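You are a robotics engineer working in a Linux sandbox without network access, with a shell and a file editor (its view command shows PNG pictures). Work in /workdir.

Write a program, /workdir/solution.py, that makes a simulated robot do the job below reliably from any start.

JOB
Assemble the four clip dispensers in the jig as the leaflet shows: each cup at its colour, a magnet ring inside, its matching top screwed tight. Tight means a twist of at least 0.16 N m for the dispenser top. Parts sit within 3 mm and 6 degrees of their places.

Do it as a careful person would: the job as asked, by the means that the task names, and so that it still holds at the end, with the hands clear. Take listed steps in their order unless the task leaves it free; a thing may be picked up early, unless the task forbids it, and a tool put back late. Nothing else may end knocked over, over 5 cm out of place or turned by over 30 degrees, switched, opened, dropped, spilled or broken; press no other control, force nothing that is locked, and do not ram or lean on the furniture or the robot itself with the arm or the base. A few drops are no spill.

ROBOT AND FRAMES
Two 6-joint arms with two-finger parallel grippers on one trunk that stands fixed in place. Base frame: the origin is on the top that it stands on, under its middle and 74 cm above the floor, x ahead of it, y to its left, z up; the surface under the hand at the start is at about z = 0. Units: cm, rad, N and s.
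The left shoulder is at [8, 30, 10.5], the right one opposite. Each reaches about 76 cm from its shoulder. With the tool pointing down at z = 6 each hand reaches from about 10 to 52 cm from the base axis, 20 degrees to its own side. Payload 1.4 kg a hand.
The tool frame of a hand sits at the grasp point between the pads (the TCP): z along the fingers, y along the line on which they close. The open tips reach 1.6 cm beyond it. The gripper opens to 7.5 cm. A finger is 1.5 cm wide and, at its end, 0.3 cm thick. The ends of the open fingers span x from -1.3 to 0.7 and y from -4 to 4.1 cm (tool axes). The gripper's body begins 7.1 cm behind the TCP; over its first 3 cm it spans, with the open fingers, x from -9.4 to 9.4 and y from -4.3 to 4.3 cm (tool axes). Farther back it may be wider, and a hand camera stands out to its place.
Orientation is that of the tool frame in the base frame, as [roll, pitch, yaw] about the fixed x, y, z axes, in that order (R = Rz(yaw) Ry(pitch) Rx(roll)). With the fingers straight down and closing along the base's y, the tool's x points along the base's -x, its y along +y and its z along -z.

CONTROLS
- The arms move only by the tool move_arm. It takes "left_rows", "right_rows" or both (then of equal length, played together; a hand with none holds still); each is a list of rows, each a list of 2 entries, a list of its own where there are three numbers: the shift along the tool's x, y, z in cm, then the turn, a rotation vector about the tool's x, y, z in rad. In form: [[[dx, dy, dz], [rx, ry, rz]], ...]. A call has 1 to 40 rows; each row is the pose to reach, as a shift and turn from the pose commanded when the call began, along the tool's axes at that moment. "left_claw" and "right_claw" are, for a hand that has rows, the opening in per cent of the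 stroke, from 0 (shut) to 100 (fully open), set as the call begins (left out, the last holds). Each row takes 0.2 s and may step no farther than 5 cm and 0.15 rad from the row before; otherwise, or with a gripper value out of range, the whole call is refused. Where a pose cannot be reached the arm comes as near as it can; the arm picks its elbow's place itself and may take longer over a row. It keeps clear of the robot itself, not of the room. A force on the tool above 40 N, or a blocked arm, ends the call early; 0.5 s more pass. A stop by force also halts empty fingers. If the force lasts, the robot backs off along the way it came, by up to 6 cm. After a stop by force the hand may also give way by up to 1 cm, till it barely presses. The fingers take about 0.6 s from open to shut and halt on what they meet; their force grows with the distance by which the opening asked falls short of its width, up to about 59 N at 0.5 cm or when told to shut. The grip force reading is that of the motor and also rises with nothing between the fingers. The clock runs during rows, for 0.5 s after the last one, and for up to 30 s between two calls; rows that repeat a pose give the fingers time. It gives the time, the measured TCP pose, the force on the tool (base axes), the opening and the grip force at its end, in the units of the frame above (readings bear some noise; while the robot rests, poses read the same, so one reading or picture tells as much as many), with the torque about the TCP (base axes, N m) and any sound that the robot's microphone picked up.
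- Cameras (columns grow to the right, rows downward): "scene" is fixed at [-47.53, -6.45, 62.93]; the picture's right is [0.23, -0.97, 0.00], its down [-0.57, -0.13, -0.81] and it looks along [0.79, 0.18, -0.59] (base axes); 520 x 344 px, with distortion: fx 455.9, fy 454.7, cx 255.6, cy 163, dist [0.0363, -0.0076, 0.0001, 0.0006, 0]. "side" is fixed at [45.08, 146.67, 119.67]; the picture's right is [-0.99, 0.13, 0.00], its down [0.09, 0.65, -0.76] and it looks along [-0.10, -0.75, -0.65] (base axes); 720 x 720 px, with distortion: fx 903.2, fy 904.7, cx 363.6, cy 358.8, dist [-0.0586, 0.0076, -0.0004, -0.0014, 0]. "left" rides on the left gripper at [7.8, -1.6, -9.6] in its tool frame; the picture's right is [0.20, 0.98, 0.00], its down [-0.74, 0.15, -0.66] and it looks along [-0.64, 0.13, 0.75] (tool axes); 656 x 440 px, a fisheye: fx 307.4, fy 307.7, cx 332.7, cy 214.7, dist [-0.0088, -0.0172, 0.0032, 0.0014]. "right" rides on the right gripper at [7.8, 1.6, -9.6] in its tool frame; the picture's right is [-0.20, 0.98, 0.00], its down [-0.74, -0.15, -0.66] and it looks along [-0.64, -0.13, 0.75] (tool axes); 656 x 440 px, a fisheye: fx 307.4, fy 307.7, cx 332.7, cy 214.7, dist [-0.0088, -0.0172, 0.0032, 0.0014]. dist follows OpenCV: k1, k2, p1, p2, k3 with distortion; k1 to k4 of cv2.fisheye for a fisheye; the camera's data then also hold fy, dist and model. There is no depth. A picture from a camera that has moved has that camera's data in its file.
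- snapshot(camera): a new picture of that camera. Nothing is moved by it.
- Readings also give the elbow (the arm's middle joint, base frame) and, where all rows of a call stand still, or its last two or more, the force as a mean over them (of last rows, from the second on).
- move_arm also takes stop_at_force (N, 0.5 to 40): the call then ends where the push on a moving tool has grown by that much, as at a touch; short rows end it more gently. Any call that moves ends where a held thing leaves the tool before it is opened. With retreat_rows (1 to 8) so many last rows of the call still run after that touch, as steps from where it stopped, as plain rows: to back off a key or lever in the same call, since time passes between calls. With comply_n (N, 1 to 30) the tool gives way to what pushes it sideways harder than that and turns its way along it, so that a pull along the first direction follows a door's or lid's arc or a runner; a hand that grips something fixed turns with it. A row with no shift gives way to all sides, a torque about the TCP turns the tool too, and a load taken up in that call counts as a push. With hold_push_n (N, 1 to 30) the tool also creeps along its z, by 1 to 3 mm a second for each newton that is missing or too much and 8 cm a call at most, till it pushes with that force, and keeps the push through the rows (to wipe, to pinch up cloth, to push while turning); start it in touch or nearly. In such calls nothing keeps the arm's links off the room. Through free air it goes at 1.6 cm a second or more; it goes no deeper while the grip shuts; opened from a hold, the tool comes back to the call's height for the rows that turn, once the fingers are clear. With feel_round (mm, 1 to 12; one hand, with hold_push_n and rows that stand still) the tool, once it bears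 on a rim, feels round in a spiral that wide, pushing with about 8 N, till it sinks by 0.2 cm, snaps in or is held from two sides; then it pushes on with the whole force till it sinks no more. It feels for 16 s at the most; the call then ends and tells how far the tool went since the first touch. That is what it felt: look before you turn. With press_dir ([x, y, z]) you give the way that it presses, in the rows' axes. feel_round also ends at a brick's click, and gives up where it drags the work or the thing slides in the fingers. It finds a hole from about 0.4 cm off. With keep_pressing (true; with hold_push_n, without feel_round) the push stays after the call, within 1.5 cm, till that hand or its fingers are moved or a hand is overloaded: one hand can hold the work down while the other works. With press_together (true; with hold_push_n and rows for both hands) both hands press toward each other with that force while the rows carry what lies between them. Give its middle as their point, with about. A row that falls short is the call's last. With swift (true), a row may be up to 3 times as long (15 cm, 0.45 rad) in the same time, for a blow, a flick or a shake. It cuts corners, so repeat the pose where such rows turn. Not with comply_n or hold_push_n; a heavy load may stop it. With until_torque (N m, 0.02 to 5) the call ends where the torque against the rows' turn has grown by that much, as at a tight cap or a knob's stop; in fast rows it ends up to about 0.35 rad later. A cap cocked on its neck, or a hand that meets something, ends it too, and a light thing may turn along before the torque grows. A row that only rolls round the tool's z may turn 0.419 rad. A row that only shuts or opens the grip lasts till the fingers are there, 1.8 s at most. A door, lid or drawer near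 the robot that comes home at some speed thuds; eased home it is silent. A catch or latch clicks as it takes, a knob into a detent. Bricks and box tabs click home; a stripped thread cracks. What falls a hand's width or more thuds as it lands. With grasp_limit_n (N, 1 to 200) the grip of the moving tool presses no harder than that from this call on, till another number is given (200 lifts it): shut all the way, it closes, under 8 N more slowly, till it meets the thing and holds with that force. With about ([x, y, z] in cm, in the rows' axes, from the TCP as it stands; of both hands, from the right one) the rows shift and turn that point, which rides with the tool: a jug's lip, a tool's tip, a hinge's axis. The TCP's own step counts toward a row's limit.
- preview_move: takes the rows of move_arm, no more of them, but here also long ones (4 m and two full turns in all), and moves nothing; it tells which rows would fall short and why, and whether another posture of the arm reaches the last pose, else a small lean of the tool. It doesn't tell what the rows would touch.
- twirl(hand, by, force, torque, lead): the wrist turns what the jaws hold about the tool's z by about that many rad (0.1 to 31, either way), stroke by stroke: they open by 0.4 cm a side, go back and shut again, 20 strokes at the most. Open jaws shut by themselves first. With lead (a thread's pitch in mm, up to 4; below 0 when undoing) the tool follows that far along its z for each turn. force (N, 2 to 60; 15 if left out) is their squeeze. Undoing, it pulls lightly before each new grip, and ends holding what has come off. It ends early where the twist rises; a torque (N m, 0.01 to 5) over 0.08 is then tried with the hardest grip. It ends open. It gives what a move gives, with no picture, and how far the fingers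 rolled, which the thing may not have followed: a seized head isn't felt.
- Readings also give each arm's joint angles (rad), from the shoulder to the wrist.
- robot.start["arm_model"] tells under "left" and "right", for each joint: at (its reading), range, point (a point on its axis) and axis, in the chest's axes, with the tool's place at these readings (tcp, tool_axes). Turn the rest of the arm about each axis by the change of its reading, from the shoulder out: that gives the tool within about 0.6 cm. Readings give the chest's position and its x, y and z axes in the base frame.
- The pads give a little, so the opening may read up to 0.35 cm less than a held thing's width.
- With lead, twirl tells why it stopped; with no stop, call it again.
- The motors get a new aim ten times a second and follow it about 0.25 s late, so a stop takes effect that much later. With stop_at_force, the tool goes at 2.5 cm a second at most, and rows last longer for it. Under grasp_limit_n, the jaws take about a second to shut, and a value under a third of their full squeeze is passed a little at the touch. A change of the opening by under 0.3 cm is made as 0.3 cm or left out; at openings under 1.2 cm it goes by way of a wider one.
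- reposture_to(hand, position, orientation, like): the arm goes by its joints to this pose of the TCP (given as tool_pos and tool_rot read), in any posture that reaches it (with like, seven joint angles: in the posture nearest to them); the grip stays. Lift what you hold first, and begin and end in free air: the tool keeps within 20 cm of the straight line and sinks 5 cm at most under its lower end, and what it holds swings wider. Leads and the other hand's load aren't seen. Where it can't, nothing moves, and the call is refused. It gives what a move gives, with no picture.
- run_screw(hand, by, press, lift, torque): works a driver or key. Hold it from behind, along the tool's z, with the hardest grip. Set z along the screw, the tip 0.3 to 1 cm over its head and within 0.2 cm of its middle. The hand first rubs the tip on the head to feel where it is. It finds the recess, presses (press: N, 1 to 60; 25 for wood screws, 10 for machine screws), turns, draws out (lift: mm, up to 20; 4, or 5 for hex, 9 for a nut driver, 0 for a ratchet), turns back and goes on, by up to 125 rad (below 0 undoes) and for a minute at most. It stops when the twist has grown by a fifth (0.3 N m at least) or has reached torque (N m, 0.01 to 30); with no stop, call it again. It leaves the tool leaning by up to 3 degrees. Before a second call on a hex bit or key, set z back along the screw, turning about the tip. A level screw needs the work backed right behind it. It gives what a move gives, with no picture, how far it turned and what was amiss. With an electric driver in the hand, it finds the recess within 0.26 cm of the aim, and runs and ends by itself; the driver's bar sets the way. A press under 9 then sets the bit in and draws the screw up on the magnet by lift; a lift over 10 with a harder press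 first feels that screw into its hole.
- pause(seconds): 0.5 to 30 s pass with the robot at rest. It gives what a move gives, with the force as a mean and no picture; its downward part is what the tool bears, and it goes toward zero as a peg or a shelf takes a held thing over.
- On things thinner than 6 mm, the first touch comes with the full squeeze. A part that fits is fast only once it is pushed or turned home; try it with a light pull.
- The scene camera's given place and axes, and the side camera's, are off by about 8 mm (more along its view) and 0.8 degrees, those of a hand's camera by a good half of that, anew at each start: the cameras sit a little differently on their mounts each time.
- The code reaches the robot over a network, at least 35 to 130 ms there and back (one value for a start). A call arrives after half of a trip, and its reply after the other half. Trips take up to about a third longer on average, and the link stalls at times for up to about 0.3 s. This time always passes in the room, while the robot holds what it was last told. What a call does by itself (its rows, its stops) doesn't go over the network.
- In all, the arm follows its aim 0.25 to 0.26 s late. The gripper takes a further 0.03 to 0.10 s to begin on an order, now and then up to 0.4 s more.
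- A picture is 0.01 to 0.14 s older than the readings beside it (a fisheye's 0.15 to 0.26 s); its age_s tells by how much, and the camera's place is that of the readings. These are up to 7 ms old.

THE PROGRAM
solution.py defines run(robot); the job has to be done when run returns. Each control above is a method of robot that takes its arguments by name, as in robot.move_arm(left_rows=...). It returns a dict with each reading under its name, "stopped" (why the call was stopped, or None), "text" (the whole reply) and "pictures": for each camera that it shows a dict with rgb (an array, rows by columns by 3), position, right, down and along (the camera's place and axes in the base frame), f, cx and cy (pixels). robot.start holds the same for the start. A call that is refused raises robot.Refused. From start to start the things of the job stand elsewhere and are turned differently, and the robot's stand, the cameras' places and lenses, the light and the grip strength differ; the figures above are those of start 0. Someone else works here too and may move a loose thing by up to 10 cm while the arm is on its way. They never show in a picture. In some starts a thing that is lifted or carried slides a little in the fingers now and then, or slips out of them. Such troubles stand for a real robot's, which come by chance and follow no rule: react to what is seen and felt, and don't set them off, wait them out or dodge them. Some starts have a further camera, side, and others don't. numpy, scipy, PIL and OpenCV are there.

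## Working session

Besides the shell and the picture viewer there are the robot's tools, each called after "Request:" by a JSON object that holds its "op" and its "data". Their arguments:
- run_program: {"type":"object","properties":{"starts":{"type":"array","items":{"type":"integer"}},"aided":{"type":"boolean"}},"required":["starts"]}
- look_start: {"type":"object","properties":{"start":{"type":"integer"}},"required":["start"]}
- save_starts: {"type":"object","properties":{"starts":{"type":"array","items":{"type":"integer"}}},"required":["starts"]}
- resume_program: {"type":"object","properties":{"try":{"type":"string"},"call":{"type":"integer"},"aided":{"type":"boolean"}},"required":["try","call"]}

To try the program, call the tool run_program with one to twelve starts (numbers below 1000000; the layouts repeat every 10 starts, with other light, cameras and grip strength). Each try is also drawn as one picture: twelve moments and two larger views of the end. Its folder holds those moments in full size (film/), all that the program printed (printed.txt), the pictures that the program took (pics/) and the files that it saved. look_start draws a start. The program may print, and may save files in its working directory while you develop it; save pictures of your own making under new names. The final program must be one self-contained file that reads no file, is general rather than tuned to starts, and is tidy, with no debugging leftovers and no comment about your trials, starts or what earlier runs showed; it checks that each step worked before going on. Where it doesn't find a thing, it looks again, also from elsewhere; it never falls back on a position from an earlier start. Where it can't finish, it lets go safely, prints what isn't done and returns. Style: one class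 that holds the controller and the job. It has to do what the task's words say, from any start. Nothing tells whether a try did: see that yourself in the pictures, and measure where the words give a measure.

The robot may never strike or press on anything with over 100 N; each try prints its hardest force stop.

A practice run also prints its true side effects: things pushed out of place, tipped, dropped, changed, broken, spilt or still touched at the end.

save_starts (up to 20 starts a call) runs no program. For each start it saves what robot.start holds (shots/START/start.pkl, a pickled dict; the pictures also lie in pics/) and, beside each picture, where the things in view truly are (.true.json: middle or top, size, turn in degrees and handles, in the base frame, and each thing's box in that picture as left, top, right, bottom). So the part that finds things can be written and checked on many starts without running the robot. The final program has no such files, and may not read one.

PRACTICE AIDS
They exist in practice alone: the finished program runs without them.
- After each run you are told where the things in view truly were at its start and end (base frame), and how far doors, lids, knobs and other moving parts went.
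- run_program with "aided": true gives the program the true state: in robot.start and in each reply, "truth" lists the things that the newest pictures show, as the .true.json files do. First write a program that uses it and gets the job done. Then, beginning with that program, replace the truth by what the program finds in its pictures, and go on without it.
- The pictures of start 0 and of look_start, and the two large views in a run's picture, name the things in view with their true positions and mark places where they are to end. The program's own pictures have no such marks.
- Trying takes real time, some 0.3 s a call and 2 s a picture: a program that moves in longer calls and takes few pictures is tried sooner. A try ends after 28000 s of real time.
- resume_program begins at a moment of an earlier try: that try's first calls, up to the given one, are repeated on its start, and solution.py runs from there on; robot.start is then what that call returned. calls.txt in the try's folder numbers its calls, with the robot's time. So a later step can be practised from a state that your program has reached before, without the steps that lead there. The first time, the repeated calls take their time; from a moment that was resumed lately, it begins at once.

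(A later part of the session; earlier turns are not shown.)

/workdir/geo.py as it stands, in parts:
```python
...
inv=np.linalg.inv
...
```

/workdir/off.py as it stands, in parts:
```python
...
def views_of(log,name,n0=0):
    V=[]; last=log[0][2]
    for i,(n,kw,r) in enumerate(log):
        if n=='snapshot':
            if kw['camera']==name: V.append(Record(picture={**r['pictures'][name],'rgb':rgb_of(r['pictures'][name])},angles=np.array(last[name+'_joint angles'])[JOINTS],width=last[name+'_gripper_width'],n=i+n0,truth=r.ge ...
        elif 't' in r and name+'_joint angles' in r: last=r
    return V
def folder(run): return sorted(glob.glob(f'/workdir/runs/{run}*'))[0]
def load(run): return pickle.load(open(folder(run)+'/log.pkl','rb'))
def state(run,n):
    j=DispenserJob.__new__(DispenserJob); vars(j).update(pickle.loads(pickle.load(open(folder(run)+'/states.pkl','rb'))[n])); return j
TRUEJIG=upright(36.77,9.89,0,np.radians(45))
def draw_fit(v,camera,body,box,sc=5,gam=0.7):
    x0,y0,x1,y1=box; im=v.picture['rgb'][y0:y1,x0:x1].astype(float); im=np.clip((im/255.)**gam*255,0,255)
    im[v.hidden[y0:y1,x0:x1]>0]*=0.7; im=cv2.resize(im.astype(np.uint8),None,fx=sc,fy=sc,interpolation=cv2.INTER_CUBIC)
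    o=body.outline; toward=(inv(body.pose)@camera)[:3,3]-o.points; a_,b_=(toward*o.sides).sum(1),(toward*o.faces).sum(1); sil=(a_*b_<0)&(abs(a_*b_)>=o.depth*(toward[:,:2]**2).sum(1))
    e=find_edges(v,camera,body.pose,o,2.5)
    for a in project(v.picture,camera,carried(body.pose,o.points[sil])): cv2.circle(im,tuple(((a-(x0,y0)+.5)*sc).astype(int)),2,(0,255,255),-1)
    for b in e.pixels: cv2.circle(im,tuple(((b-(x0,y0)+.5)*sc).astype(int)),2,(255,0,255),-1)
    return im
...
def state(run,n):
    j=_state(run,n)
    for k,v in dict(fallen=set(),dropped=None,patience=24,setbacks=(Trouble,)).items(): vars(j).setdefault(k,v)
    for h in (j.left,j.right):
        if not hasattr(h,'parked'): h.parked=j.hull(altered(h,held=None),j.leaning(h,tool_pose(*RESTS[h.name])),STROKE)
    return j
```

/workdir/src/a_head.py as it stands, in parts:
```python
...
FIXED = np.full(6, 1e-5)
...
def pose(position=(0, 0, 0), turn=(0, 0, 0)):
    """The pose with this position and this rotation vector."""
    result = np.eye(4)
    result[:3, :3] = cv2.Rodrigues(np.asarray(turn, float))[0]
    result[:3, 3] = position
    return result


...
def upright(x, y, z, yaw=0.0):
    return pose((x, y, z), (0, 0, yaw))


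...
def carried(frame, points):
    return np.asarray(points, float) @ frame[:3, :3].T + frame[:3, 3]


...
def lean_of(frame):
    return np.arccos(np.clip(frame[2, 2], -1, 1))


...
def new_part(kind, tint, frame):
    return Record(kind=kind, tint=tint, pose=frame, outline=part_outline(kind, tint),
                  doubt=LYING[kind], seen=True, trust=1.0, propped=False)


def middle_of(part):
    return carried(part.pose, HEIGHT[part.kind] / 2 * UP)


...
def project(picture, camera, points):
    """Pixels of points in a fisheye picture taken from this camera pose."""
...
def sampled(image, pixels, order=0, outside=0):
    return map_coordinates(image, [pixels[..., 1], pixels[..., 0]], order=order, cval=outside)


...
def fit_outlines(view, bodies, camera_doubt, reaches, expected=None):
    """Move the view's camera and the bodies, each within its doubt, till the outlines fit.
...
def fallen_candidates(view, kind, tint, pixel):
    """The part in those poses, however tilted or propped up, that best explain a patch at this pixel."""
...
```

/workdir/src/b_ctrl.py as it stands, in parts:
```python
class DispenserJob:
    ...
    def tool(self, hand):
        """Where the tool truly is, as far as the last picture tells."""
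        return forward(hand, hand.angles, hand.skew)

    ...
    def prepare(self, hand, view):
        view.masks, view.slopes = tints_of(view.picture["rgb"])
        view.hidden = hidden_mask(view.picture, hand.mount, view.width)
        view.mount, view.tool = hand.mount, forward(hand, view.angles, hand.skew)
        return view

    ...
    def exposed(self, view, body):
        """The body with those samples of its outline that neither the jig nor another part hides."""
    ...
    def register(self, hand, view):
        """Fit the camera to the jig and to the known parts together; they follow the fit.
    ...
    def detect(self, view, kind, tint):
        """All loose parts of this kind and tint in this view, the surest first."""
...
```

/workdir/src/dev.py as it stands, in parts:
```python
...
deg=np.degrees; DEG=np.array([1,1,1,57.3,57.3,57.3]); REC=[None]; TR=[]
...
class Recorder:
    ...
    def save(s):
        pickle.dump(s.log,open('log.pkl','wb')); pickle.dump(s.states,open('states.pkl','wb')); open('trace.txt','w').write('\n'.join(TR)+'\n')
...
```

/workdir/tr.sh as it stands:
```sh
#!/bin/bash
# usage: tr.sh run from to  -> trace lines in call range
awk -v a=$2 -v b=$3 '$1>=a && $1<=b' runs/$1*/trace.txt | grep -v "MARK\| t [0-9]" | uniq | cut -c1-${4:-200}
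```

Request:
{"op": "run_program", "data": {"starts": [150,151,152,153,154,155,156,157,158,159], "aided": true}}

```text
start 150: the program ran to its end; ended at 1481 s after 777 calls; force stops 0; side effects: none; picture: runs/027_start150/film.png
truly, at the start (base frame, cm): dispenser cup middle [54.8, 43.9, 2.9], turned -146.0 degrees; magnet ring middle [33.9, 27.8, 0.5], turned -45.0 degrees; dispenser cup middle [57.8, 16.5, 2.9], turned -124.0 degrees; magnet ring middle [36.9, 21.8, 0.5], turned -67.0 degrees; dispenser cup middle [54.1, 28.0, 2.9], turned -101.0 degrees; magnet ring middle [32.5, 17.2, 0.5], turned -36.0 degrees; dispenser cup middle [51.4, 37.3, 2.9], turned -143.0 degrees; magnet ring middle [26.3, 11.0, 0.5], turned -23.0 degrees; dispenser top middle [9.4, -17.6, 1.0], turned -80.0 degrees; dispenser top middle [15.2, 11.4, 1.0], turned -75.0 degrees; dispenser top middle [13.4, -2.5, 1.0], turned -46.0 degrees; dispenser top middle [19.4, -7.2, 1.0], turned -23.0 degrees; leaflet middle [56.6, -8.8, 13.3], turned -136.0 degrees; postal box lid flap middle [55.8, 58.6, 0.2], turned to 0.0 degrees (shut 90.0, open 0.0); postal box left lid wing middle [69.4, 56.9, 0.2], turned to 0.0 degrees (shut 90.0, open 0.0); postal box lid middle [61.9, 64.7, 0.2], turned to 0.0 degrees (shut 90.0, open 0.0)
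truly, at the end (base frame, cm): dispenser cup middle [46.3, 19.4, 3.8], turned 135.0 degrees; magnet ring middle [46.3, 19.4, 6.8], turned -85.0 degrees; dispenser cup middle [40.0, 13.1, 3.8], turned -135.0 degrees; magnet ring middle [27.3, 0.4, 6.8], turned -164.0 degrees; dispenser cup middle [33.6, 6.8, 3.8], turned -135.0 degrees; magnet ring middle [33.6, 6.8, 6.8], turned -180.0 degrees; dispenser cup middle [27.3, 0.4, 3.8], turned 135.0 degrees; magnet ring middle [40.0, 13.2, 6.8], turned -43.0 degrees; dispenser top middle [46.3, 19.4, 7.2], turned -84.0 degrees; dispenser top middle [40.0, 13.1, 7.2], turned -7.0 degrees; dispenser top middle [33.6, 6.8, 7.2], turned 83.0 degrees; dispenser top middle [27.3, 0.4, 7.2], turned 37.0 degrees; green lead middle [-17.1, -33.6, 0.2]; postal box lid flap middle [55.8, 58.6, 0.2], turned to 0.0 degrees (shut 90.0, open 0.0)
truly, parts that move: postal box lid flap turns from 90 (shut) to 0 (open) degrees: 0 at the start, 0 to 0 on the way, 0 at the end; postal box left lid wing turns from 90 (shut) to 0 (open) degrees: 0 at the start, 0 to 0 on the way, 0 at the end; postal box lid turns from 90 (shut) to 0 (open) degrees: 0 at the start, 0 to 0 on the way, 0 at the end; postal box right lid wing turns from 90 (shut) to 0 (open) degrees: 0 at the start, 0 to 0 on the way, 0 at the end
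All four dispensers are assembled.

start 151: the program ran to its end; ended at 1707 s after 866 calls; force stops 0; side effects: none; picture: runs/027_start151/film.png
truly, at the start (base frame, cm): dispenser cup middle [45.2, 40.4, 2.9], turned -113.0 degrees; magnet ring middle [25.8, 29.9, 0.5], turned -57.0 degrees; dispenser cup middle [54.6, 15.8, 2.9], turned -147.0 degrees; magnet ring middle [31.5, 21.4, 0.5], turned -76.0 degrees; dispenser cup middle [64.3, 37.3, 2.9], turned -154.0 degrees; magnet ring middle [28.5, 16.1, 0.5], turned -60.0 degrees; dispenser cup middle [51.7, 28.4, 2.9], turned -124.0 degrees; magnet ring middle [19.4, 3.0, 0.5], turned -23.0 degrees; dispenser top middle [25.3, -17.3, 1.0], turned -12.0 degrees; dispenser top middle [12.4, 0.4, 1.0], turned -32.0 degrees; dispenser top middle [18.8, -5.9, 1.0], turned -69.0 degrees; dispenser top middle [8.1, -9.8, 1.0], turned -39.0 degrees; postal box lid flap middle [55.8, 58.6, 0.2], turned to 0.0 degrees (shut 90.0, open 0.0); leaflet middle [58.0, -4.2, 13.3], turned -139.0 degrees; postal box left lid wing middle [69.4, 56.9, 0.2], turned to 0.0 degrees (shut 90.0, open 0.0); postal box lid middle [61.9, 64.7, 0.2], turned to 0.0 degrees (shut 90.0, open 0.0)
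truly, at the end (base frame, cm): dispenser cup middle [46.3, 19.5, 3.8], turned -135.0 degrees; magnet ring middle [33.6, 6.8, 6.8], turned -162.0 degrees; dispenser cup middle [40.0, 13.1, 3.8], turned 45.0 degrees; magnet ring middle [27.2, 0.4, 6.8], turned 15.0 degrees; dispenser cup middle [33.6, 6.7, 3.8], turned 135.0 degrees; magnet ring middle [46.3, 19.5, 6.8], turned -57.0 degrees; dispenser cup middle [27.2, 0.4, 3.8], turned -135.0 degrees; magnet ring middle [40.0, 13.1, 6.8], turned -39.0 degrees; dispenser top middle [46.3, 19.5, 7.2], turned 79.0 degrees; dispenser top middle [40.0, 13.1, 7.2], turned 38.0 degrees; dispenser top middle [33.6, 6.7, 7.2], turned -149.0 degrees; dispenser top middle [27.2, 0.4, 7.2], turned 52.0 degrees; postal box lid flap middle [55.8, 58.6, 0.2], turned to 0.0 degrees (shut 90.0, open 0.0)
truly, parts that move: postal box lid flap turns from 90 (shut) to 0 (open) degrees: 0 at the start, 0 to 0 on the way, 0 at the end; postal box left lid wing turns from 90 (shut) to 0 (open) degrees: 0 at the start, 0 to 0 on the way, 0 at the end; postal box lid turns from 90 (shut) to 0 (open) degrees: 0 at the start, 0 to 0 on the way, 0 at the end; postal box right lid wing turns from 90 (shut) to 0 (open) degrees: 0 at the start, 0 to 0 on the way, 0 at the end; postal box left back ear turns from 90 (shut) to 0 (open) degrees: 0 at the start, 0 to 0 on the way, 0 at the end
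All four dispensers are assembled.

start 152: the program ran to its end; ended at 1511 s after 823 calls; force stops 0; side effects: none; picture: runs/027_start152/film.png
truly, at the start (base frame, cm): dispenser cup middle [54.5, 43.5, 2.9], turned -119.0 degrees; magnet ring middle [41.6, 29.3, 0.5], turned -16.0 degrees; dispenser cup middle [54.3, 27.9, 2.9], turned -153.0 degrees; magnet ring middle [33.7, 20.4, 0.5], turned -46.0 degrees; dispenser cup middle [64.4, 27.0, 2.9], turned -149.0 degrees; magnet ring middle [26.2, 16.5, 0.5], turned -32.0 degrees; dispenser cup middle [34.4, 32.7, 2.9], turned -138.0 degrees; magnet ring middle [18.9, 6.9, 0.5], turned -69.0 degrees; dispenser top middle [24.9, -21.7, 1.0], turned -33.0 degrees; dispenser top middle [9.9, 8.8, 1.0], turned -72.0 degrees; dispenser top middle [18.3, -14.1, 1.0], turned -64.0 degrees; dispenser top middle [14.6, -2.7, 1.0], turned -42.0 degrees; leaflet middle [52.7, -0.2, 13.3], turned -128.0 degrees; postal box lid flap middle [55.8, 58.6, 0.2], turned to 0.0 degrees (shut 90.0, open 0.0); postal box left lid wing middle [69.4, 56.9, 0.2], turned to 0.0 degrees (shut 90.0, open 0.0); postal box lid middle [61.9, 64.7, 0.2], turned to 0.0 degrees (shut 90.0, open 0.0)
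truly, at the end (base frame, cm): dispenser cup middle [46.3, 19.5, 3.8], turned -135.0 degrees; magnet ring middle [28.9, 10.4, 1.1], turned -62.0 degrees; dispenser cup middle [40.0, 13.1, 3.8], turned 134.0 degrees; magnet ring middle [46.2, 19.4, 6.8], turned -75.0 degrees; dispenser cup middle [33.5, 6.7, 3.8], turned -135.0 degrees; magnet ring middle [27.2, 0.4, 6.8], turned 116.0 degrees; dispenser cup middle [27.2, 0.4, 3.8], turned 135.0 degrees; magnet ring middle [33.5, 6.7, 6.8], turned -71.0 degrees; dispenser top middle [46.3, 19.5, 7.2], turned -45.0 degrees; dispenser top middle [9.9, 8.8, 1.0], turned -72.0 degrees; dispenser top middle [33.5, 6.7, 7.2], turned 1.0 degrees; dispenser top middle [27.2, 0.4, 7.2], turned 155.0 degrees; green lead middle [-17.1, -33.6, 0.2]; postal box lid flap middle [55.8, 58.6, 0.2], turned to 0.0 degrees (shut 90.0, open 0.0); leaflet middle [52.7, -0.2, 13.3], turned -128.0 degrees
truly, parts that move: postal box lid flap turns from 90 (shut) to 0 (open) degrees: 0 at the start, 0 to 0 on the way, 0 at the end; postal box left lid wing turns from 90 (shut) to 0 (open) degrees: 0 at the start, 0 to 0 on the way, 0 at the end; postal box lid turns from 90 (shut) to 0 (open) degrees: 0 at the start, 0 to 0 on the way, 0 at the end; postal box right lid wing turns from 90 (shut) to 0 (open) degrees: 0 at the start, 0 to 0 on the way, 0 at the end
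All four dispensers are assembled.

start 153: the program ran to its end; ended at 1820 s after 878 calls; force stops 0; side effects: none; picture: runs/027_start153/film.png
truly, at the start (base frame, cm): dispenser cup middle [57.1, 43.9, 2.9], turned -147.0 degrees; magnet ring middle [23.4, 24.2, 0.5], turned -9.0 degrees; dispenser cup middle [55.1, 29.5, 2.9], turned -155.0 degrees; magnet ring middle [32.1, 20.1, 0.5], turned -46.0 degrees; dispenser cup middle [70.8, 22.8, 2.9], turned -121.0 degrees; magnet ring middle [35.5, 24.3, 0.5], turned -55.0 degrees; dispenser cup middle [37.9, 40.1, 2.9], turned -98.0 degrees; magnet ring middle [17.9, 2.3, 0.5], turned -52.0 degrees; dispenser top middle [26.5, -18.8, 1.0], turned -8.0 degrees; dispenser top middle [6.6, 9.3, 1.0], turned -64.0 degrees; dispenser top middle [17.0, -12.4, 1.0], turned -70.0 degrees; dispenser top middle [9.7, -17.1, 1.0], turned -54.0 degrees; leaflet middle [53.7, -2.9, 13.3], turned -154.0 degrees; postal box lid flap middle [55.8, 58.6, 0.2], turned to 0.0 degrees (shut 90.0, open 0.0); postal box left lid wing middle [69.4, 56.9, 0.2], turned to 0.0 degrees (shut 90.0, open 0.0); postal box lid middle [61.9, 64.7, 0.2], turned to 0.0 degrees (shut 90.0, open 0.0)
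truly, at the end (base frame, cm): dispenser cup middle [46.3, 19.5, 3.8], turned 135.0 degrees; magnet ring middle [33.5, 6.8, 6.8], turned 156.0 degrees; dispenser cup middle [40.0, 13.1, 3.8], turned 135.0 degrees; magnet ring middle [46.3, 19.5, 6.8], turned -71.0 degrees; dispenser cup middle [33.5, 6.7, 3.8], turned 135.0 degrees; magnet ring middle [40.0, 13.1, 6.8], turned 133.0 degrees; dispenser cup middle [27.2, 0.4, 3.8], turned 135.0 degrees; magnet ring middle [27.3, 0.4, 6.8], turned -56.0 degrees; dispenser top middle [46.3, 19.5, 7.2], turned 89.0 degrees; dispenser top middle [40.0, 13.1, 7.2], turned 38.0 degrees; dispenser top middle [33.5, 6.7, 7.2], turned -6.0 degrees; dispenser top middle [27.2, 0.4, 7.2], turned 91.0 degrees; postal box lid flap middle [55.8, 58.6, 0.2], turned to 0.0 degrees (shut 90.0, open 0.0)
truly, parts that move: postal box lid flap turns from 90 (shut) to 0 (open) degrees: 0 at the start, 0 to 0 on the way, 0 at the end; postal box left lid wing turns from 90 (shut) to 0 (open) degrees: 0 at the start, 0 to 0 on the way, 0 at the end; postal box lid turns from 90 (shut) to 0 (open) degrees: 0 at the start, 0 to 0 on the way, 0 at the end; postal box right lid wing turns from 90 (shut) to 0 (open) degrees: 0 at the start, 0 to 0 on the way, 0 at the end; postal box left back ear turns from 90 (shut) to 0 (open) degrees: 0 at the start, 0 to 0 on the way, 0 at the end
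All four dispensers are assembled.

start 154: the program ran to its end; ended at 2095 s after 831 calls; force stops 0; side effects: none; picture: runs/027_start154/film.png
truly, at the start (base frame, cm): dispenser cup middle [46.1, 43.6, 2.9], turned -113.0 degrees; magnet ring middle [42.2, 30.4, 0.5], turned -35.0 degrees; dispenser cup middle [58.7, 19.9, 2.9], turned -152.0 degrees; magnet ring middle [35.9, 26.2, 0.5], turned -16.0 degrees; dispenser cup middle [53.9, 27.7, 2.9], turned -130.0 degrees; magnet ring middle [30.2, 18.5, 0.5], turned -31.0 degrees; dispenser cup middle [48.9, 33.8, 2.9], turned -117.0 degrees; magnet ring middle [23.7, 10.2, 0.5], turned -13.0 degrees; dispenser top middle [16.8, -21.4, 1.0], turned -32.0 degrees; dispenser top middle [10.5, 1.9, 1.0], turned -56.0 degrees; dispenser top middle [33.0, -10.8, 1.0], turned -53.0 degrees; dispenser top middle [17.1, -2.5, 1.0], turned -77.0 degrees; leaflet middle [63.8, 1.6, 13.3], turned -137.0 degrees; postal box lid flap middle [55.8, 58.6, 0.2], turned to 0.0 degrees (shut 90.0, open 0.0); postal box left lid wing middle [69.4, 56.9, 0.2], turned to 0.0 degrees (shut 90.0, open 0.0); postal box lid middle [61.9, 64.7, 0.2], turned to 0.0 degrees (shut 90.0, open 0.0)
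truly, at the end (base frame, cm): dispenser cup middle [46.3, 19.4, 3.8], turned -135.0 degrees; magnet ring middle [46.2, 19.4, 6.8], turned -81.0 degrees; dispenser cup middle [40.0, 13.1, 3.8], turned -135.0 degrees; magnet ring middle [27.3, 0.4, 6.8], turned -55.0 degrees; dispenser cup middle [15.6, -11.3, 2.9], turned -167.0 degrees; magnet ring middle [23.1, 5.6, 1.0], turned -54.0 degrees; dispenser cup middle [27.2, 0.4, 3.8], turned 45.0 degrees; magnet ring middle [40.0, 13.1, 6.8], turned -30.0 degrees; dispenser top middle [46.3, 19.4, 7.2], turned 111.0 degrees; dispenser top middle [12.0, 31.1, 2.3], turned -2.0 degrees; dispenser top middle [33.0, -10.8, 1.0], turned -53.0 degrees; dispenser top middle [27.2, 0.4, 7.2], turned -26.0 degrees; green lead middle [-17.1, -33.6, 0.2]; postal box lid flap middle [55.8, 58.6, 0.2], turned to 0.0 degrees (shut 90.0, open 0.0)
truly, parts that move: postal box lid flap turns from 90 (shut) to 0 (open) degrees: 0 at the start, 0 to 0 on the way, 0 at the end; postal box left lid wing turns from 90 (shut) to 0 (open) degrees: 0 at the start, 0 to 0 on the way, 0 at the end; postal box lid turns from 90 (shut) to 0 (open) degrees: 0 at the start, 0 to 0 on the way, 0 at the end; postal box right lid wing turns from 90 (shut) to 0 (open) degrees: 0 at the start, 0 to 0 on the way, 0 at the end
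All four dispensers are assembled.

start 155: the program ran to its end; ended at 2358 s after 956 calls; force stops 0; side effects: disp top green on the floor; disp ring broken; picture: runs/027_start155/film.png
truly, at the start (base frame, cm): dispenser cup middle [56.4, 41.5, 2.9], turned -175.0 degrees; magnet ring middle [42.7, 30.2, 0.5], turned -19.0 degrees; dispenser cup middle [61.6, 25.2, 2.9], turned -133.0 degrees; magnet ring middle [28.8, 20.3, 0.5], turned -70.0 degrees; dispenser cup middle [53.2, 26.8, 2.9], turned -155.0 degrees; magnet ring middle [34.9, 24.5, 0.5], turned -66.0 degrees; dispenser cup middle [49.2, 33.2, 2.9], turned -133.0 degrees; magnet ring middle [26.5, 11.0, 0.5], turned -16.0 degrees; dispenser top middle [27.7, -18.3, 1.0], turned -40.0 degrees; dispenser top middle [12.4, 8.4, 1.0], turned -56.0 degrees; dispenser top middle [22.1, -7.6, 1.0], turned -20.0 degrees; dispenser top middle [10.4, -6.3, 1.0], turned -58.0 degrees; leaflet middle [53.1, -3.4, 13.3], turned -131.0 degrees; postal box lid flap middle [55.8, 58.6, 0.2], turned to 0.0 degrees (shut 90.0, open 0.0); postal box left lid wing middle [69.4, 56.9, 0.2], turned to 0.0 degrees (shut 90.0, open 0.0); postal box lid middle [61.9, 64.7, 0.2], turned to 0.0 degrees (shut 90.0, open 0.0)
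truly, at the end (base frame, cm): dispenser cup middle [46.3, 19.5, 3.8], turned 135.0 degrees; magnet ring middle [226.7, 608.3, -6074.0], turned -55.0 degrees; dispenser cup middle [40.0, 13.1, 3.8], turned -135.0 degrees; magnet ring middle [46.4, 19.5, 6.8], turned -91.0 degrees; dispenser cup middle [33.5, 6.7, 3.8], turned 135.0 degrees; magnet ring middle [33.5, 6.7, 6.8], turned -153.0 degrees; dispenser cup middle [27.3, 0.4, 3.8], turned -135.0 degrees; magnet ring middle [40.0, 13.2, 6.8], turned -20.0 degrees; dispenser top middle [46.3, 19.5, 7.2], turned 69.0 degrees; dispenser top middle [40.0, 13.1, 7.2], turned 11.0 degrees; dispenser top middle [10.4, -6.3, 1.0], turned -58.0 degrees; green lead middle [-17.1, -33.6, 0.2]; postal box lid flap middle [55.8, 58.6, 0.2], turned to 0.0 degrees (shut 90.0, open 0.0)
truly, parts that move: postal box lid flap turns from 90 (shut) to 0 (open) degrees: 0 at the start, 0 to 0 on the way, 0 at the end; postal box left lid wing turns from 90 (shut) to 0 (open) degrees: 0 at the start, 0 to 0 on the way, 0 at the end; postal box lid turns from 90 (shut) to 0 (open) degrees: 0 at the start, 0 to 0 on the way, 0 at the end; postal box right lid wing turns from 90 (shut) to 0 (open) degrees: 0 at the start, 0 to 0 on the way, 0 at the end; postal box left back ear turns from 90 (shut) to 0 (open) degrees: 0 at the start, 0 to 0 on the way, 0 at the end
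All four dispensers are assembled.

start 156: the program ran to its end; ended at 1851 s after 863 calls; force stops 0; side effects: disp ring broken; picture: runs/027_start156/film.png
truly, at the start (base frame, cm): dispenser cup middle [57.5, 40.1, 2.9], turned -176.0 degrees; magnet ring middle [38.2, 25.1, 0.5], turned -13.0 degrees; dispenser cup middle [54.8, 28.1, 2.9], turned -170.0 degrees; magnet ring middle [31.1, 16.9, 0.5], turned -45.0 degrees; dispenser cup middle [65.3, 32.5, 2.9], turned -132.0 degrees; magnet ring middle [29.0, 22.8, 0.5], turned -59.0 degrees; dispenser cup middle [39.3, 35.0, 2.9], turned -117.0 degrees; magnet ring middle [20.3, 8.3, 0.5], turned -11.0 degrees; dispenser top middle [20.4, -25.8, 1.0], turned -77.0 degrees; dispenser top middle [15.6, 2.4, 1.0], turned -13.0 degrees; dispenser top middle [29.2, -9.0, 1.0], turned -60.0 degrees; dispenser top middle [6.5, 9.5, 1.0], turned -34.0 degrees; leaflet middle [60.9, 2.2, 13.3], turned -149.0 degrees; postal box lid flap middle [55.8, 58.6, 0.2], turned to 0.0 degrees (shut 90.0, open 0.0); postal box left lid wing middle [69.4, 56.9, 0.2], turned to 0.0 degrees (shut 90.0, open 0.0); postal box lid middle [61.9, 64.7, 0.2], turned to 0.0 degrees (shut 90.0, open 0.0)
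truly, at the end (base frame, cm): dispenser cup middle [46.3, 19.4, 3.8], turned 135.0 degrees; magnet ring middle [46.3, 19.4, 6.8], turned -67.0 degrees; dispenser cup middle [40.0, 13.1, 3.8], turned 135.0 degrees; dispenser cup middle [33.6, 6.7, 3.8], turned -135.0 degrees; magnet ring middle [33.7, 6.7, 6.8], turned -94.0 degrees; dispenser cup middle [27.2, 0.3, 3.8], turned 134.0 degrees; magnet ring middle [39.9, 13.0, 6.8], turned -1.0 degrees; dispenser top middle [46.3, 19.4, 7.2], turned 118.0 degrees; dispenser top middle [40.0, 13.1, 7.2], turned 5.0 degrees; dispenser top middle [33.6, 6.7, 7.2], turned -11.0 degrees; dispenser top middle [6.5, 9.5, 1.0], turned -34.0 degrees; green lead middle [-17.1, -33.6, 0.2]; postal box lid flap middle [55.8, 58.6, 0.2], turned to 0.0 degrees (shut 90.0, open 0.0)
truly, parts that move: postal box lid flap turns from 90 (shut) to 0 (open) degrees: 0 at the start, 0 to 0 on the way, 0 at the end; postal box left lid wing turns from 90 (shut) to 0 (open) degrees: 0 at the start, 0 to 0 on the way, 0 at the end; postal box lid turns from 90 (shut) to 0 (open) degrees: 0 at the start, 0 to 0 on the way, 0 at the end; postal box left back ear turns from 90 (shut) to 0 (open) degrees: 0 at the start, 0 to 0 on the way, 0 at the end; postal box right lid wing turns from 90 (shut) to 0 (open) degrees: 0 at the start, 0 to 0 on the way, 0 at the end
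All four dispensers are assembled.

start 157: the program ran to its end; ended at 1288 s after 739 calls; force stops 0; side effects: none; picture: runs/027_start157/film.png
truly, at the start (base frame, cm): dispenser cup middle [41.1, 41.1, 2.9], turned 179.0 degrees; magnet ring middle [34.4, 26.5, 0.5], turned -51.0 degrees; dispenser cup middle [54.1, 27.1, 2.9], turned -164.0 degrees; magnet ring middle [34.9, 19.6, 0.5], turned -54.0 degrees; dispenser cup middle [65.4, 34.3, 2.9], turned -99.0 degrees; magnet ring middle [26.9, 15.3, 0.5], turned -23.0 degrees; dispenser cup middle [45.5, 32.7, 2.9], turned -166.0 degrees; magnet ring middle [17.7, 19.3, 0.5], turned -64.0 degrees; dispenser top middle [15.8, -17.8, 1.0], turned -21.0 degrees; dispenser top middle [13.3, 2.8, 1.0], turned -16.0 degrees; dispenser top middle [30.2, -8.8, 1.0], turned -62.0 degrees; dispenser top middle [9.1, -10.3, 1.0], turned -41.0 degrees; leaflet middle [55.9, -5.7, 13.3], turned -140.0 degrees; postal box lid flap middle [55.8, 58.6, 0.2], turned to 0.0 degrees (shut 90.0, open 0.0); postal box left lid wing middle [69.4, 56.9, 0.2], turned to 0.0 degrees (shut 90.0, open 0.0); postal box lid middle [61.9, 64.7, 0.2], turned to 0.0 degrees (shut 90.0, open 0.0)
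truly, at the end (base frame, cm): dispenser cup middle [46.4, 19.5, 3.8], turned 135.0 degrees; magnet ring middle [46.4, 19.4, 6.8], turned -89.0 degrees; dispenser cup middle [40.0, 13.1, 3.8], turned 135.0 degrees; magnet ring middle [33.6, 6.8, 6.8], turned -91.0 degrees; dispenser cup middle [33.6, 6.7, 3.8], turned 135.0 degrees; magnet ring middle [27.3, 0.4, 6.8], turned 92.0 degrees; dispenser cup middle [27.2, 0.4, 3.8], turned -135.0 degrees; magnet ring middle [40.0, 13.0, 6.8], turned -117.0 degrees; dispenser top middle [46.4, 19.5, 7.2], turned 92.0 degrees; dispenser top middle [40.0, 13.1, 7.2], turned 36.0 degrees; dispenser top middle [33.6, 6.7, 7.2], turned 91.0 degrees; dispenser top middle [27.2, 0.4, 7.2], turned 4.0 degrees; green lead middle [-17.1, -33.6, 0.2]; postal box lid flap middle [55.8, 58.6, 0.2], turned to 0.0 degrees (shut 90.0, open 0.0)
truly, parts that move: postal box lid flap turns from 90 (shut) to 0 (open) degrees: 0 at the start, 0 to 0 on the way, 0 at the end; postal box left lid wing turns from 90 (shut) to 0 (open) degrees: 0 at the start, 0 to 0 on the way, 0 at the end; postal box lid turns from 90 (shut) to 0 (open) degrees: 0 at the start, 0 to 0 on the way, 0 at the end; postal box right lid wing turns from 90 (shut) to 0 (open) degrees: 0 at the start, 0 to 0 on the way, 0 at the end; postal box left back ear turns from 90 (shut) to 0 (open) degrees: 0 at the start, 0 to 0 on the way, 0 at the end
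All four dispensers are assembled.

start 158: the program ran to its end; ended at 1349 s after 690 calls; force stops 0; side effects: none; picture: runs/027_start158/film.png
truly, at the start (base frame, cm): dispenser cup middle [47.6, 46.6, 2.9], turned -141.0 degrees; magnet ring middle [43.5, 28.1, 0.5], turned -46.0 degrees; dispenser cup middle [56.9, 27.4, 2.9], turned -166.0 degrees; magnet ring middle [30.9, 16.5, 0.5], turned -40.0 degrees; dispenser cup middle [65.1, 36.9, 2.9], turned -159.0 degrees; magnet ring middle [25.9, 12.8, 0.5], turned -56.0 degrees; dispenser cup middle [41.4, 34.9, 2.9], turned -106.0 degrees; magnet ring middle [17.9, 14.1, 0.5], turned -14.0 degrees; dispenser top middle [10.1, -17.7, 1.0], turned -55.0 degrees; dispenser top middle [7.5, 9.6, 1.0], turned -40.0 degrees; dispenser top middle [16.7, 0.8, 1.0], turned -25.0 degrees; dispenser top middle [7.8, -6.8, 1.0], turned -42.0 degrees; postal box lid flap middle [55.8, 58.6, 0.2], turned to 0.0 degrees (shut 90.0, open 0.0); leaflet middle [56.1, -3.6, 13.3], turned -122.0 degrees; postal box left lid wing middle [69.4, 56.9, 0.2], turned to 0.0 degrees (shut 90.0, open 0.0); postal box lid middle [61.9, 64.7, 0.2], turned to 0.0 degrees (shut 90.0, open 0.0)
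truly, at the end (base frame, cm): dispenser cup middle [46.3, 19.5, 3.8], turned -45.0 degrees; magnet ring middle [27.3, 0.4, 6.8], turned -60.0 degrees; dispenser cup middle [40.0, 13.1, 3.8], turned 135.0 degrees; magnet ring middle [40.0, 13.2, 6.8], turned -74.0 degrees; dispenser cup middle [33.7, 6.7, 3.8], turned 135.0 degrees; magnet ring middle [46.3, 19.5, 6.8], turned -91.0 degrees; dispenser cup middle [27.2, 0.4, 3.8], turned -135.0 degrees; magnet ring middle [33.7, 6.8, 6.8], turned -32.0 degrees; dispenser top middle [46.3, 19.5, 7.2], turned 156.0 degrees; dispenser top middle [40.0, 13.1, 7.2], turned -12.0 degrees; dispenser top middle [33.7, 6.7, 7.2], turned 32.0 degrees; dispenser top middle [27.2, 0.4, 7.2], turned -58.0 degrees; green lead middle [-17.1, -33.6, 0.2]; postal box lid flap middle [55.8, 58.6, 0.2], turned to 0.0 degrees (shut 90.0, open 0.0)
truly, parts that move: postal box lid flap turns from 90 (shut) to 0 (open) degrees: 0 at the start, 0 to 0 on the way, 0 at the end; postal box left lid wing turns from 90 (shut) to 0 (open) degrees: 0 at the start, 0 to 0 on the way, 0 at the end; postal box lid turns from 90 (shut) to 0 (open) degrees: 0 at the start, 0 to 0 on the way, 0 at the end; postal box right lid wing turns from 90 (shut) to 0 (open) degrees: 0 at the start, 0 to 0 on the way, 0 at the end; postal box left back ear turns from 90 (shut) to 0 (open) degrees: 0 at the start, 0 to 0 on the way, 0 at the end
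All four dispensers are assembled.

start 159: the program ran to its end; ended at 2678 s after 1044 calls; force stops 0; side effects: disp ring broken; picture: runs/027_start159/film.png
truly, at the start (base frame, cm): dispenser cup middle [42.6, 40.8, 2.9], turned 178.0 degrees; magnet ring middle [41.4, 24.5, 0.5], turned -24.0 degrees; dispenser cup middle [56.3, 24.0, 2.9], turned -120.0 degrees; magnet ring middle [24.5, 21.6, 0.5], turned -34.0 degrees; dispenser cup middle [62.8, 36.4, 2.9], turned -150.0 degrees; magnet ring middle [24.0, 13.7, 0.5], turned -68.0 degrees; dispenser cup middle [49.2, 32.0, 2.9], turned -144.0 degrees; magnet ring middle [19.4, 6.6, 0.5], turned -66.0 degrees; dispenser top middle [17.8, -22.4, 1.0], turned -25.0 degrees; dispenser top middle [13.9, 15.5, 1.0], turned -38.0 degrees; dispenser top middle [22.0, -8.5, 1.0], turned -52.0 degrees; dispenser top middle [10.6, -6.3, 1.0], turned -47.0 degrees; leaflet middle [52.7, -0.5, 13.3], turned -136.0 degrees; postal box lid flap middle [55.8, 58.6, 0.2], turned to 0.0 degrees (shut 90.0, open 0.0); postal box left lid wing middle [69.4, 56.9, 0.2], turned to 0.0 degrees (shut 90.0, open 0.0); postal box lid middle [61.9, 64.7, 0.2], turned to 0.0 degrees (shut 90.0, open 0.0)
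truly, at the end (base frame, cm): dispenser cup middle [46.4, 19.4, 3.8], turned 135.0 degrees; magnet ring middle [33.6, 6.8, 6.8], turned -52.0 degrees; dispenser cup middle [40.0, 13.0, 3.8], turned 45.0 degrees; magnet ring middle [297.3, 537.8, -6074.0], turned 136.0 degrees; dispenser cup middle [33.6, 6.7, 3.8], turned 135.0 degrees; magnet ring middle [46.4, 19.5, 6.8], turned -73.0 degrees; dispenser cup middle [27.2, 0.4, 3.8], turned 134.0 degrees; magnet ring middle [40.0, 13.0, 6.8], turned -72.0 degrees; dispenser top middle [8.7, -16.9, 2.4], turned 62.0 degrees; dispenser top middle [40.0, 13.0, 7.2], turned -9.0 degrees; dispenser top middle [33.6, 6.7, 7.2], turned 131.0 degrees; dispenser top middle [10.6, -6.3, 1.0], turned -47.0 degrees; green lead middle [-17.1, -33.6, 0.2]; postal box lid flap middle [55.8, 58.6, 0.2], turned to 0.0 degrees (shut 90.0, open 0.0); leaflet middle [52.7, -0.5, 13.3], turned -136.0 degrees
truly, parts that move: postal box lid flap turns from 90 (shut) to 0 (open) degrees: 0 at the start, 0 to 0 on the way, 0 at the end; postal box left lid wing turns from 90 (shut) to 0 (open) degrees: 0 at the start, 0 to 0 on the way, 0 at the end; postal box lid turns from 90 (shut) to 0 (open) degrees: 0 at the start, 0 to 0 on the way, 0 at the end; postal box right lid wing turns from 90 (shut) to 0 (open) degrees: 0 at the start, 0 to 0 on the way, 0 at the end; postal box left back ear turns from 90 (shut) to 0 (open) degrees: 0 at the start, 0 to 0 on the way, 0 at the end
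All four dispensers are assembled.
```

```bash
cd /workdir; cp -r src src_027; python3 drops.py 027 > /tmp/d27; wc -l < /tmp/d27; grep "LOST\| [3-9]$\| [0-9][0-9]$" /tmp/d27; grep -h " TROUBLE " runs/027_*/trace.txt | cut -d' ' -f3- | cut -c1-70 | sed 's/row [0-9]*//' | sort | uniq -c | sort -rn
```

```text
103
153 187 cup at -4,2.0,4.0 -> -4,-5.1 z3.2 t127  7
154 312 cup at -5,2.2,4.2 -> -5,-5.4 z3.2 t125 LOST 5
159 201 cup at 8,4.3,6.6 -> 10,9.2 z2.3 t92  5
152 312 ring at 4,0.8,9.0 -> 4,0.4 z7.1 t11 LOST 16
156 404 ring at -5,3.4,8.9 -> -5,11.5 z0.5 t0 LOST 4
155 404 ring at -13,3.7,8.8 -> 557,288.8 z-6074.0 t88 LOST 4
151 438 ring at -13,5.1,9.0 -> -13,5.1 z1.4 t0  10
159 457 ring at 2,8.9,8.8 -> 2,9.0 z0.5 t0 LOST 6
153 793 top at 5,0.9,11.0 -> 4,9.0 z1.0 t180  3
155 662 top at -5,1.9,10.9 -> 89,65.5 z-71.6 t90 LOST 5
159 850 top at 13,3.5,10.9 -> -36,1.9 z2.4 t90 LOST 4
154 598 top at 3,4.0,9.4 -> -3,32.5 z2.3 t90 LOST 5
150 479 top at -5,5.0,10.8 -> -6,12.9 z1.0 t180  4
    103 test drop
     17 the ring has slid in the fingers
     13 a top is nowhere to be seen
     12 the cup is no longer where it was
     12 a ring is nowhere to be seen
     10 the top is no longer where it was
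      8 the ring is not between the fingers
      5 the top is not between the fingers
      5 something is in the way of the cup
      4 the ring is no longer where it was
      4 the left arm was stopped: stopped in  (left hand): the held thing
      3 the fingers missed the ring
      3 the cup is not between the fingers
      3 the cup has slid in the fingers
      2 the right arm has no free way
      2 the left arm was stopped: stopped in  (left hand): the held thin
      2 the left arm was stopped: out of reach
      2 the cup rests on the pocket's rim
      2 no cup can be reached
      1 the right arm was stopped: stopped in  (right hand): the held th
      1 the right arm was stopped: out of reach
      1 the fingers missed the cup
      1 something is in the way of the top
      1 no top can be reached
```

```bash
cd /workdir && for a in "156 404 432" "159 457 490"; do set -- $a; echo "== $1"; ./tr.sh 027_start$1 $2 $3 130 | grep "PICK\|TROUBLE\|DROP\|SET DOWN\|OVER\| placed\| new \|closed\|STOP\|travel\|via" | sed 's/\[(.*//; s/room.*//; s/  */ /g' | head -16; done; echo; ./tr.sh 027_start152 312 400 130 | grep "PICK\|TROUBLE\|DROP\|SET DOWN\|OVER\| placed\| new \|closed\|STOP\|suits" | sed 's/\[(.*//; s/room.*//; s/  */ /g' | head -30
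```

```text
== 156
404 DROP ring black [31.25 9.34 8.88] jig [-4.94 3.39 8.88] left 3.37 of 18.38
407 TROUBLE test drop
410 travel left [26.39 13.33 13. ] 6 short -1.72 zmax 13.05
412 new ring black [25.4 14.92] -0.00 z 0.00 lean 0.00 50 0.89 []
412 PICK left ring black [25.4 14.92] yaw -37.84 tilt 6.88 
412 travel left [24.77 15.41 6.9 ] 12 short -2.93 zmax 12.77
419 closed 3.05 34.90
421 OVER ring black 0.00
421 travel left [33.63 7.48 10.78] 25 short -0.17 zmax 10.80
== 159
457 DROP ring black [32.23 17.08 8.82] jig [1.91 8.93 8.82] left 8.16 of 19.56
460 TROUBLE test drop
463 new ring black [32.22 17.22] 0.00 z -0.00 lean 0.00 52 0.95 []
463 PICK left ring black [32.22 17.22] yaw -26.01 tilt 6.88 
463 travel left [31.5 17.57 6.9 ] 11 short -2.71 zmax 10.67
470 closed 3.07 35.60
472 OVER ring black 0.00
472 travel left [40.12 12.84 10.88] 26 short -0.19 zmax 10.81
485 PICK left ring black [41.9 24.48] yaw -38.75 tilt 6.88 
485 travel left [41.28 24.99 6.9 ] 13 short -0.63 zmax 13.12

312 DROP ring black [39.17 13.74 8.98] jig [4.36 0.79 8.98] left 0.26 of 18.63
315 TROUBLE test drop
318 new ring black [41.64 29.5 ] 11.89 z -0.02 lean 0.31 51 0.96 []
318 PICK left ring black [41.64 29.5 ] yaw -0.86 tilt 6.88 
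327 closed 3.00 35.80
329 OVER ring black 0.00
337 TROUBLE the ring has slid in the fingers
341 OVER ring black 0.00
345 TROUBLE the ring has slid in the fingers
349 OVER ring black 0.00
353 TROUBLE the ring has slid in the fingers
357 OVER ring black 0.00
361 TROUBLE the ring has slid in the fingers
365 OVER ring black 0.00
369 TROUBLE the ring has slid in the fingers
373 OVER ring black 0.00
377 TROUBLE the ring has slid in the fingers
381 OVER ring black 0.00
385 TROUBLE the ring has slid in the fingers
389 OVER ring black 0.00
393 TROUBLE the ring has slid in the fingers
397 OVER ring black 0.00
```

```bash
cd /workdir && ./tr.sh 027_start152 312 346 170 | grep -v "TRUTH\|travel" | head -42; for a in "156 421 470" "159 485 530"; do set -- $a; echo "== $1"; ./tr.sh 027_start$1 $2 $3 130 | grep "PICK\|TROUBLE\|DROP\|SET DOWN\|OVER\| ring \|closed\|STOP\|via" | sed 's/\[(.*//; s/room.*//; s/  */ /g' | head -11; done
```

```text
312 DROP ring black [39.17 13.74  8.98] jig [4.36 0.79 8.98] left 0.26 of 18.63
315 TROUBLE test drop
318   look 157/1.00 rb28/1.00 cy52/0.87 cb30/0.49 [-0.13 -0.14 -0.05  0.18  0.29 -0.11]
318   new ring black [41.64 29.5 ] 11.89 z -0.02 lean 0.31 51 0.96 []
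318 PICK left ring black [41.64 29.5 ] yaw -0.86 tilt 6.88 room 1.29 cost 0.03
320   look 102/0.99 rb49/0.89 rb55/1.00 rb50/0.91 [-0.05  0.2   0.26 -0.27 -0.5   0.39]
322   look 82/1.00 rb51/0.94 rb54/1.00 rb51/0.94 [-0.02  0.1  -0.13 -0.03  0.16  0.33]
322  line_up 0 miss [ 0.07 -0.19 -0.02 -0.18 -0.25 -0.26] h 0.75 rest tilt 0.51 [ 0.    1.29  0.   -0.17 -0.7  -0.17]
324   look 83/1.00 rb51/0.94 rb54/1.00 rb49/0.91 [ 0.02  0.05 -0.01  0.09  0.01 -0.05]
324  line_up 1 miss [ 0.01 -0.09 -0.    0.31 -0.16  0.26] h 0.74 rest tilt 0.60 [ 0.    1.27  0.   -0.03 -0.23  0.3 ]
326   look 78/0.99 rb51/0.94 rb53/1.00 rb49/0.91 [-0.   -0.03 -0.   -0.07 -0.    0.06]
326  at grasp [ 0.01 -0.09 -0.04  0.27 -0.09  0.19]
327  closed 3.00 35.80
329   load 37 1.00 [ 0.01  0.06 -0.04 -0.49  0.05  0.06] 1
329   look 97/0.99 rb51/0.93 rb51/0.94 [ 0.02 -0.08  0.03 -0.06  0.   -0.25]
329      held [0.03 0.06 1.95] true-est [ 0.06 -0.03 -0.03] tilt 0
329 OVER ring black 0.00
329  via 30.92 28.03 2.80
331   load 37 1.00 [-0.01  0.    0.01 -0.16 -0.08  0.02] 1
331   look 166/0.99 cg41/0.73 [ 0.03  0.18 -0.09  0.13  0.01 -0.1 ]
331      held [0.03 0.06 1.95] true-est [0.02 0.03 0.08] tilt 0
331  via 31.83 20.60 2.80
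333   load 37 1.00 [-0.   -0.    0.    0.11 -0.04 -0.01] 1
333   look 182/0.99 rb37/0.95 rb37/0.95 cy48/0.86 [ 0.02 -0.09  0.03  0.09 -0.11 -0.06]
333      held [0.03 0.06 1.95] true-est [ 0.02 -0.03  0.05] tilt 0
335   load 31 0.84 [ 0.04 -0.   -0.05  0.05  0.3  -0.  ] 1
335   look 155/1.00 rb35/0.95 rb35/0.95 cy51/0.85 [-0.13 -0.25 -0.04  0.24  0.23 -0.17]
335      held [0.03 0.06 1.95] true-est [-0.02  0.   -0.01] tilt 0
335  line_up 0 miss [-0.24  0.32 -0.01 -2.22 -3.36  0.36] h 2.31 rest tilt 5.01 [0.   3.76 0.   0.82 0.7  0.28]
337   load 19 0.50 [ 0.13  0.02 -0.17  0.76  0.81 -0.1 ] 5
337   look 155/0.99 rb36/0.80 rb37/0.82 cy51/0.85 [-0.06 -0.01  0.02 -0.04  0.05 -0.25]
337      held [0.03 0.06 1.95] true-est [ 0.02 -0.03 -0.02] tilt 1
337 TROUBLE the ring has slid in the fingers
341   load 32 0.86 [-0.    0.   -0.   -0.08 -0.09  0.01] 1
341   look 156/0.99 rb29/0.76 rb27/0.71 cy52/0.87 [ 0.03  0.06 -0.04 -0.09 -0.07  0.23]
341      held [0.03 0.07 1.94] true-est [-0.03 -0.01  0.05] tilt 2
341 OVER ring black 0.00
343   load 33 0.89 [ 0.05 -0.02 -0.07  0.12  0.39 -0.02] 1
343   look 154/0.99 rb33/0.92 rb33/0.92 cy50/0.83 [-0.04 -0.07 -0.02  0.13  0.07 -0.19]
343      held [0.03 0.06 1.95] true-est [0.03 0.02 0.01] tilt 0
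343  line_up 0 miss [-0.1   0.13 -0.   -1.93 -3.58  0.36] h 2.39 rest tilt 4.44 [0.   3.86 0.   0.32 0.33 0.33]
345   load 15 0.41 [ 0.05  0.02 -0.05  0.59 -0.19 -0.07] 5
== 156
421 OVER ring black 0.00
434 ring 23 0.96 [0.03 0.01 0.03 0.56 1.09 0. ]
== 159
485 ring 24 1.00 [ 0.02 -0.12 0.11 0.14 0.59 -0. ]
485 PICK left ring black [41.9 24.48] yaw -38.75 tilt 6.88 
494 closed 3.00 35.60
496 OVER ring black 0.00
496 via 25.41 18.64 2.80
497 STOP stopped in row 12 (left hand): the held thing left the tool; the commanded pose is now the measured one | t: 1194.1 left_
498 TROUBLE the left arm was stopped: stopped in row 12 (left hand): the held thing left the tool; the commanded pose is now the m
503 new ring black [33.67 20.77] -0.00 z -0.01 lean 0.01 54 1.00 []
503 PICK left ring black [33.67 20.77] yaw -18.47 tilt 6.88 
510 closed 3.07 35.30
512 OVER ring black 0.00
```

```bash
cd /workdir && cat > t75.py <<'E'
# views of a true place in a run after call n: t75.py run n0 n1 x y z kind tint
from off import *
import off
run=sys.argv[1]; n0,n1=map(int,sys.argv[2:4]); P0=np.array(sys.argv[4:7],float); kind,tint=sys.argv[7:9]
off.trace=lambda *a: None
L=load(run); S=sorted(pickle.load(open(folder(run)+'/states.pkl','rb'))); j=state(run,[n for n in S if n>=n0][0]); P=carried(j.jig.pose@inv(TRUEJIG),P0); ims=[]
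for h in (j.left,j.right):
  for v in views_of(L,h.name):
    if not n0<=v.n<=n1: continue
    h.skew=h.trusted; j.prepare(h,v); cam=v.tool@v.mount; px=project(v.picture,cam,P)
    if not(0<px[0]<656 and 0<px[1]<440) or sampled(v.hidden,px[None])[0]: continue
    j.register(h,v); cam=v.tool@v.mount; px=project(v.picture,cam,P); j.fallen={(kind,tint)}
    st,ce=cv2.connectedComponentsWithStats(v.masks[tint]&(1-v.hidden))[2:]; i=np.argmin(norm(ce[1:]-px,axis=1))+1
    T=[]
    for p in fallen_candidates(v,kind,tint,ce[i]):
        t=j.exposed(v,p); fit_outlines(v,[t],FIXED,(6,4,2.5,2.5)); T.append(t)
    T.sort(key=lambda p:-p.hits*p.match)
    print(h.name,v.n,'d',norm(P-cam[:3,3]).round(),'area',st[i,4],'jig',v.jig.hits,[f"{p.hits}/{p.match:.2f} sh{p.share:.1f} L{deg(lean_of(p.pose)):.0f} e{norm(middle_of(p)-P):.1f}" for p in T[:2]],len(j.detect(v,kind,tint)))
    c=np.clip(px.astype(int),65,(590,374)); im=draw_fit(v,cam,T[0] if T else new_part('ring','black',upright(0,0,-99)),(c[0]-65,c[1]-65,c[0]+65,c[1]+65),2); cv2.putText(im,str(v.n),(2,14),0,.5,(255,255,255),1); ims.append(im)
ims=ims[:12]
while len(ims)%6 or not ims: ims.append(np.zeros((260,260,3),np.uint8))
save('v/a.png',np.vstack([np.hstack(ims[i:i+6]) for i in range(0,len(ims),6)]))
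E
grep "DROP top" runs/027_start159/trace.txt runs/027_start154/trace.txt | cut -c1-70; grep "nowhere" runs/027_start159/trace.txt runs/027_start154/trace.txt | cut -c1-70 | grep top | head -9; python3 t75.py 027_start159 850 895 8.7 -16.9 2.4 top red
```

```text
runs/027_start159/trace.txt:736 DROP top green [31.38  9.04  9.22] jig
runs/027_start159/trace.txt:782 DROP top blue [35.17 17.01 10.84] jig 
runs/027_start159/trace.txt:850 DROP top red [44.11 21.58 10.87] jig [
runs/027_start154/trace.txt:549 DROP top yellow [19.76 -0.19 10.77] ji
runs/027_start154/trace.txt:598 DROP top blue [36.44 15.27  9.44] jig 
runs/027_start159/trace.txt:899 TROUBLE a top is nowhere to be seen
runs/027_start159/trace.txt:946 TROUBLE a top is nowhere to be seen
runs/027_start159/trace.txt:993 TROUBLE a top is nowhere to be seen
runs/027_start159/trace.txt:1040 TROUBLE a top is nowhere to be seen
runs/027_start154/trace.txt:698 TROUBLE a top is nowhere to be seen
runs/027_start154/trace.txt:741 TROUBLE a top is nowhere to be seen
runs/027_start154/trace.txt:784 TROUBLE a top is nowhere to be seen
runs/027_start154/trace.txt:827 TROUBLE a top is nowhere to be seen
left 860 d 61.0 area 199 jig 185 [] 0
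left 876 d 49.0 area 574 jig 180 [] 0
left 886 d 39.0 area 779 jig 227 ['18/0.27 sh1.0 L149 e11.1', '17/0.25 sh1.0 L174 e9.6'] 0
left 892 d 42.0 area 321 jig 205 ['13/0.27 sh1.0 L94 e13.3'] 0
```

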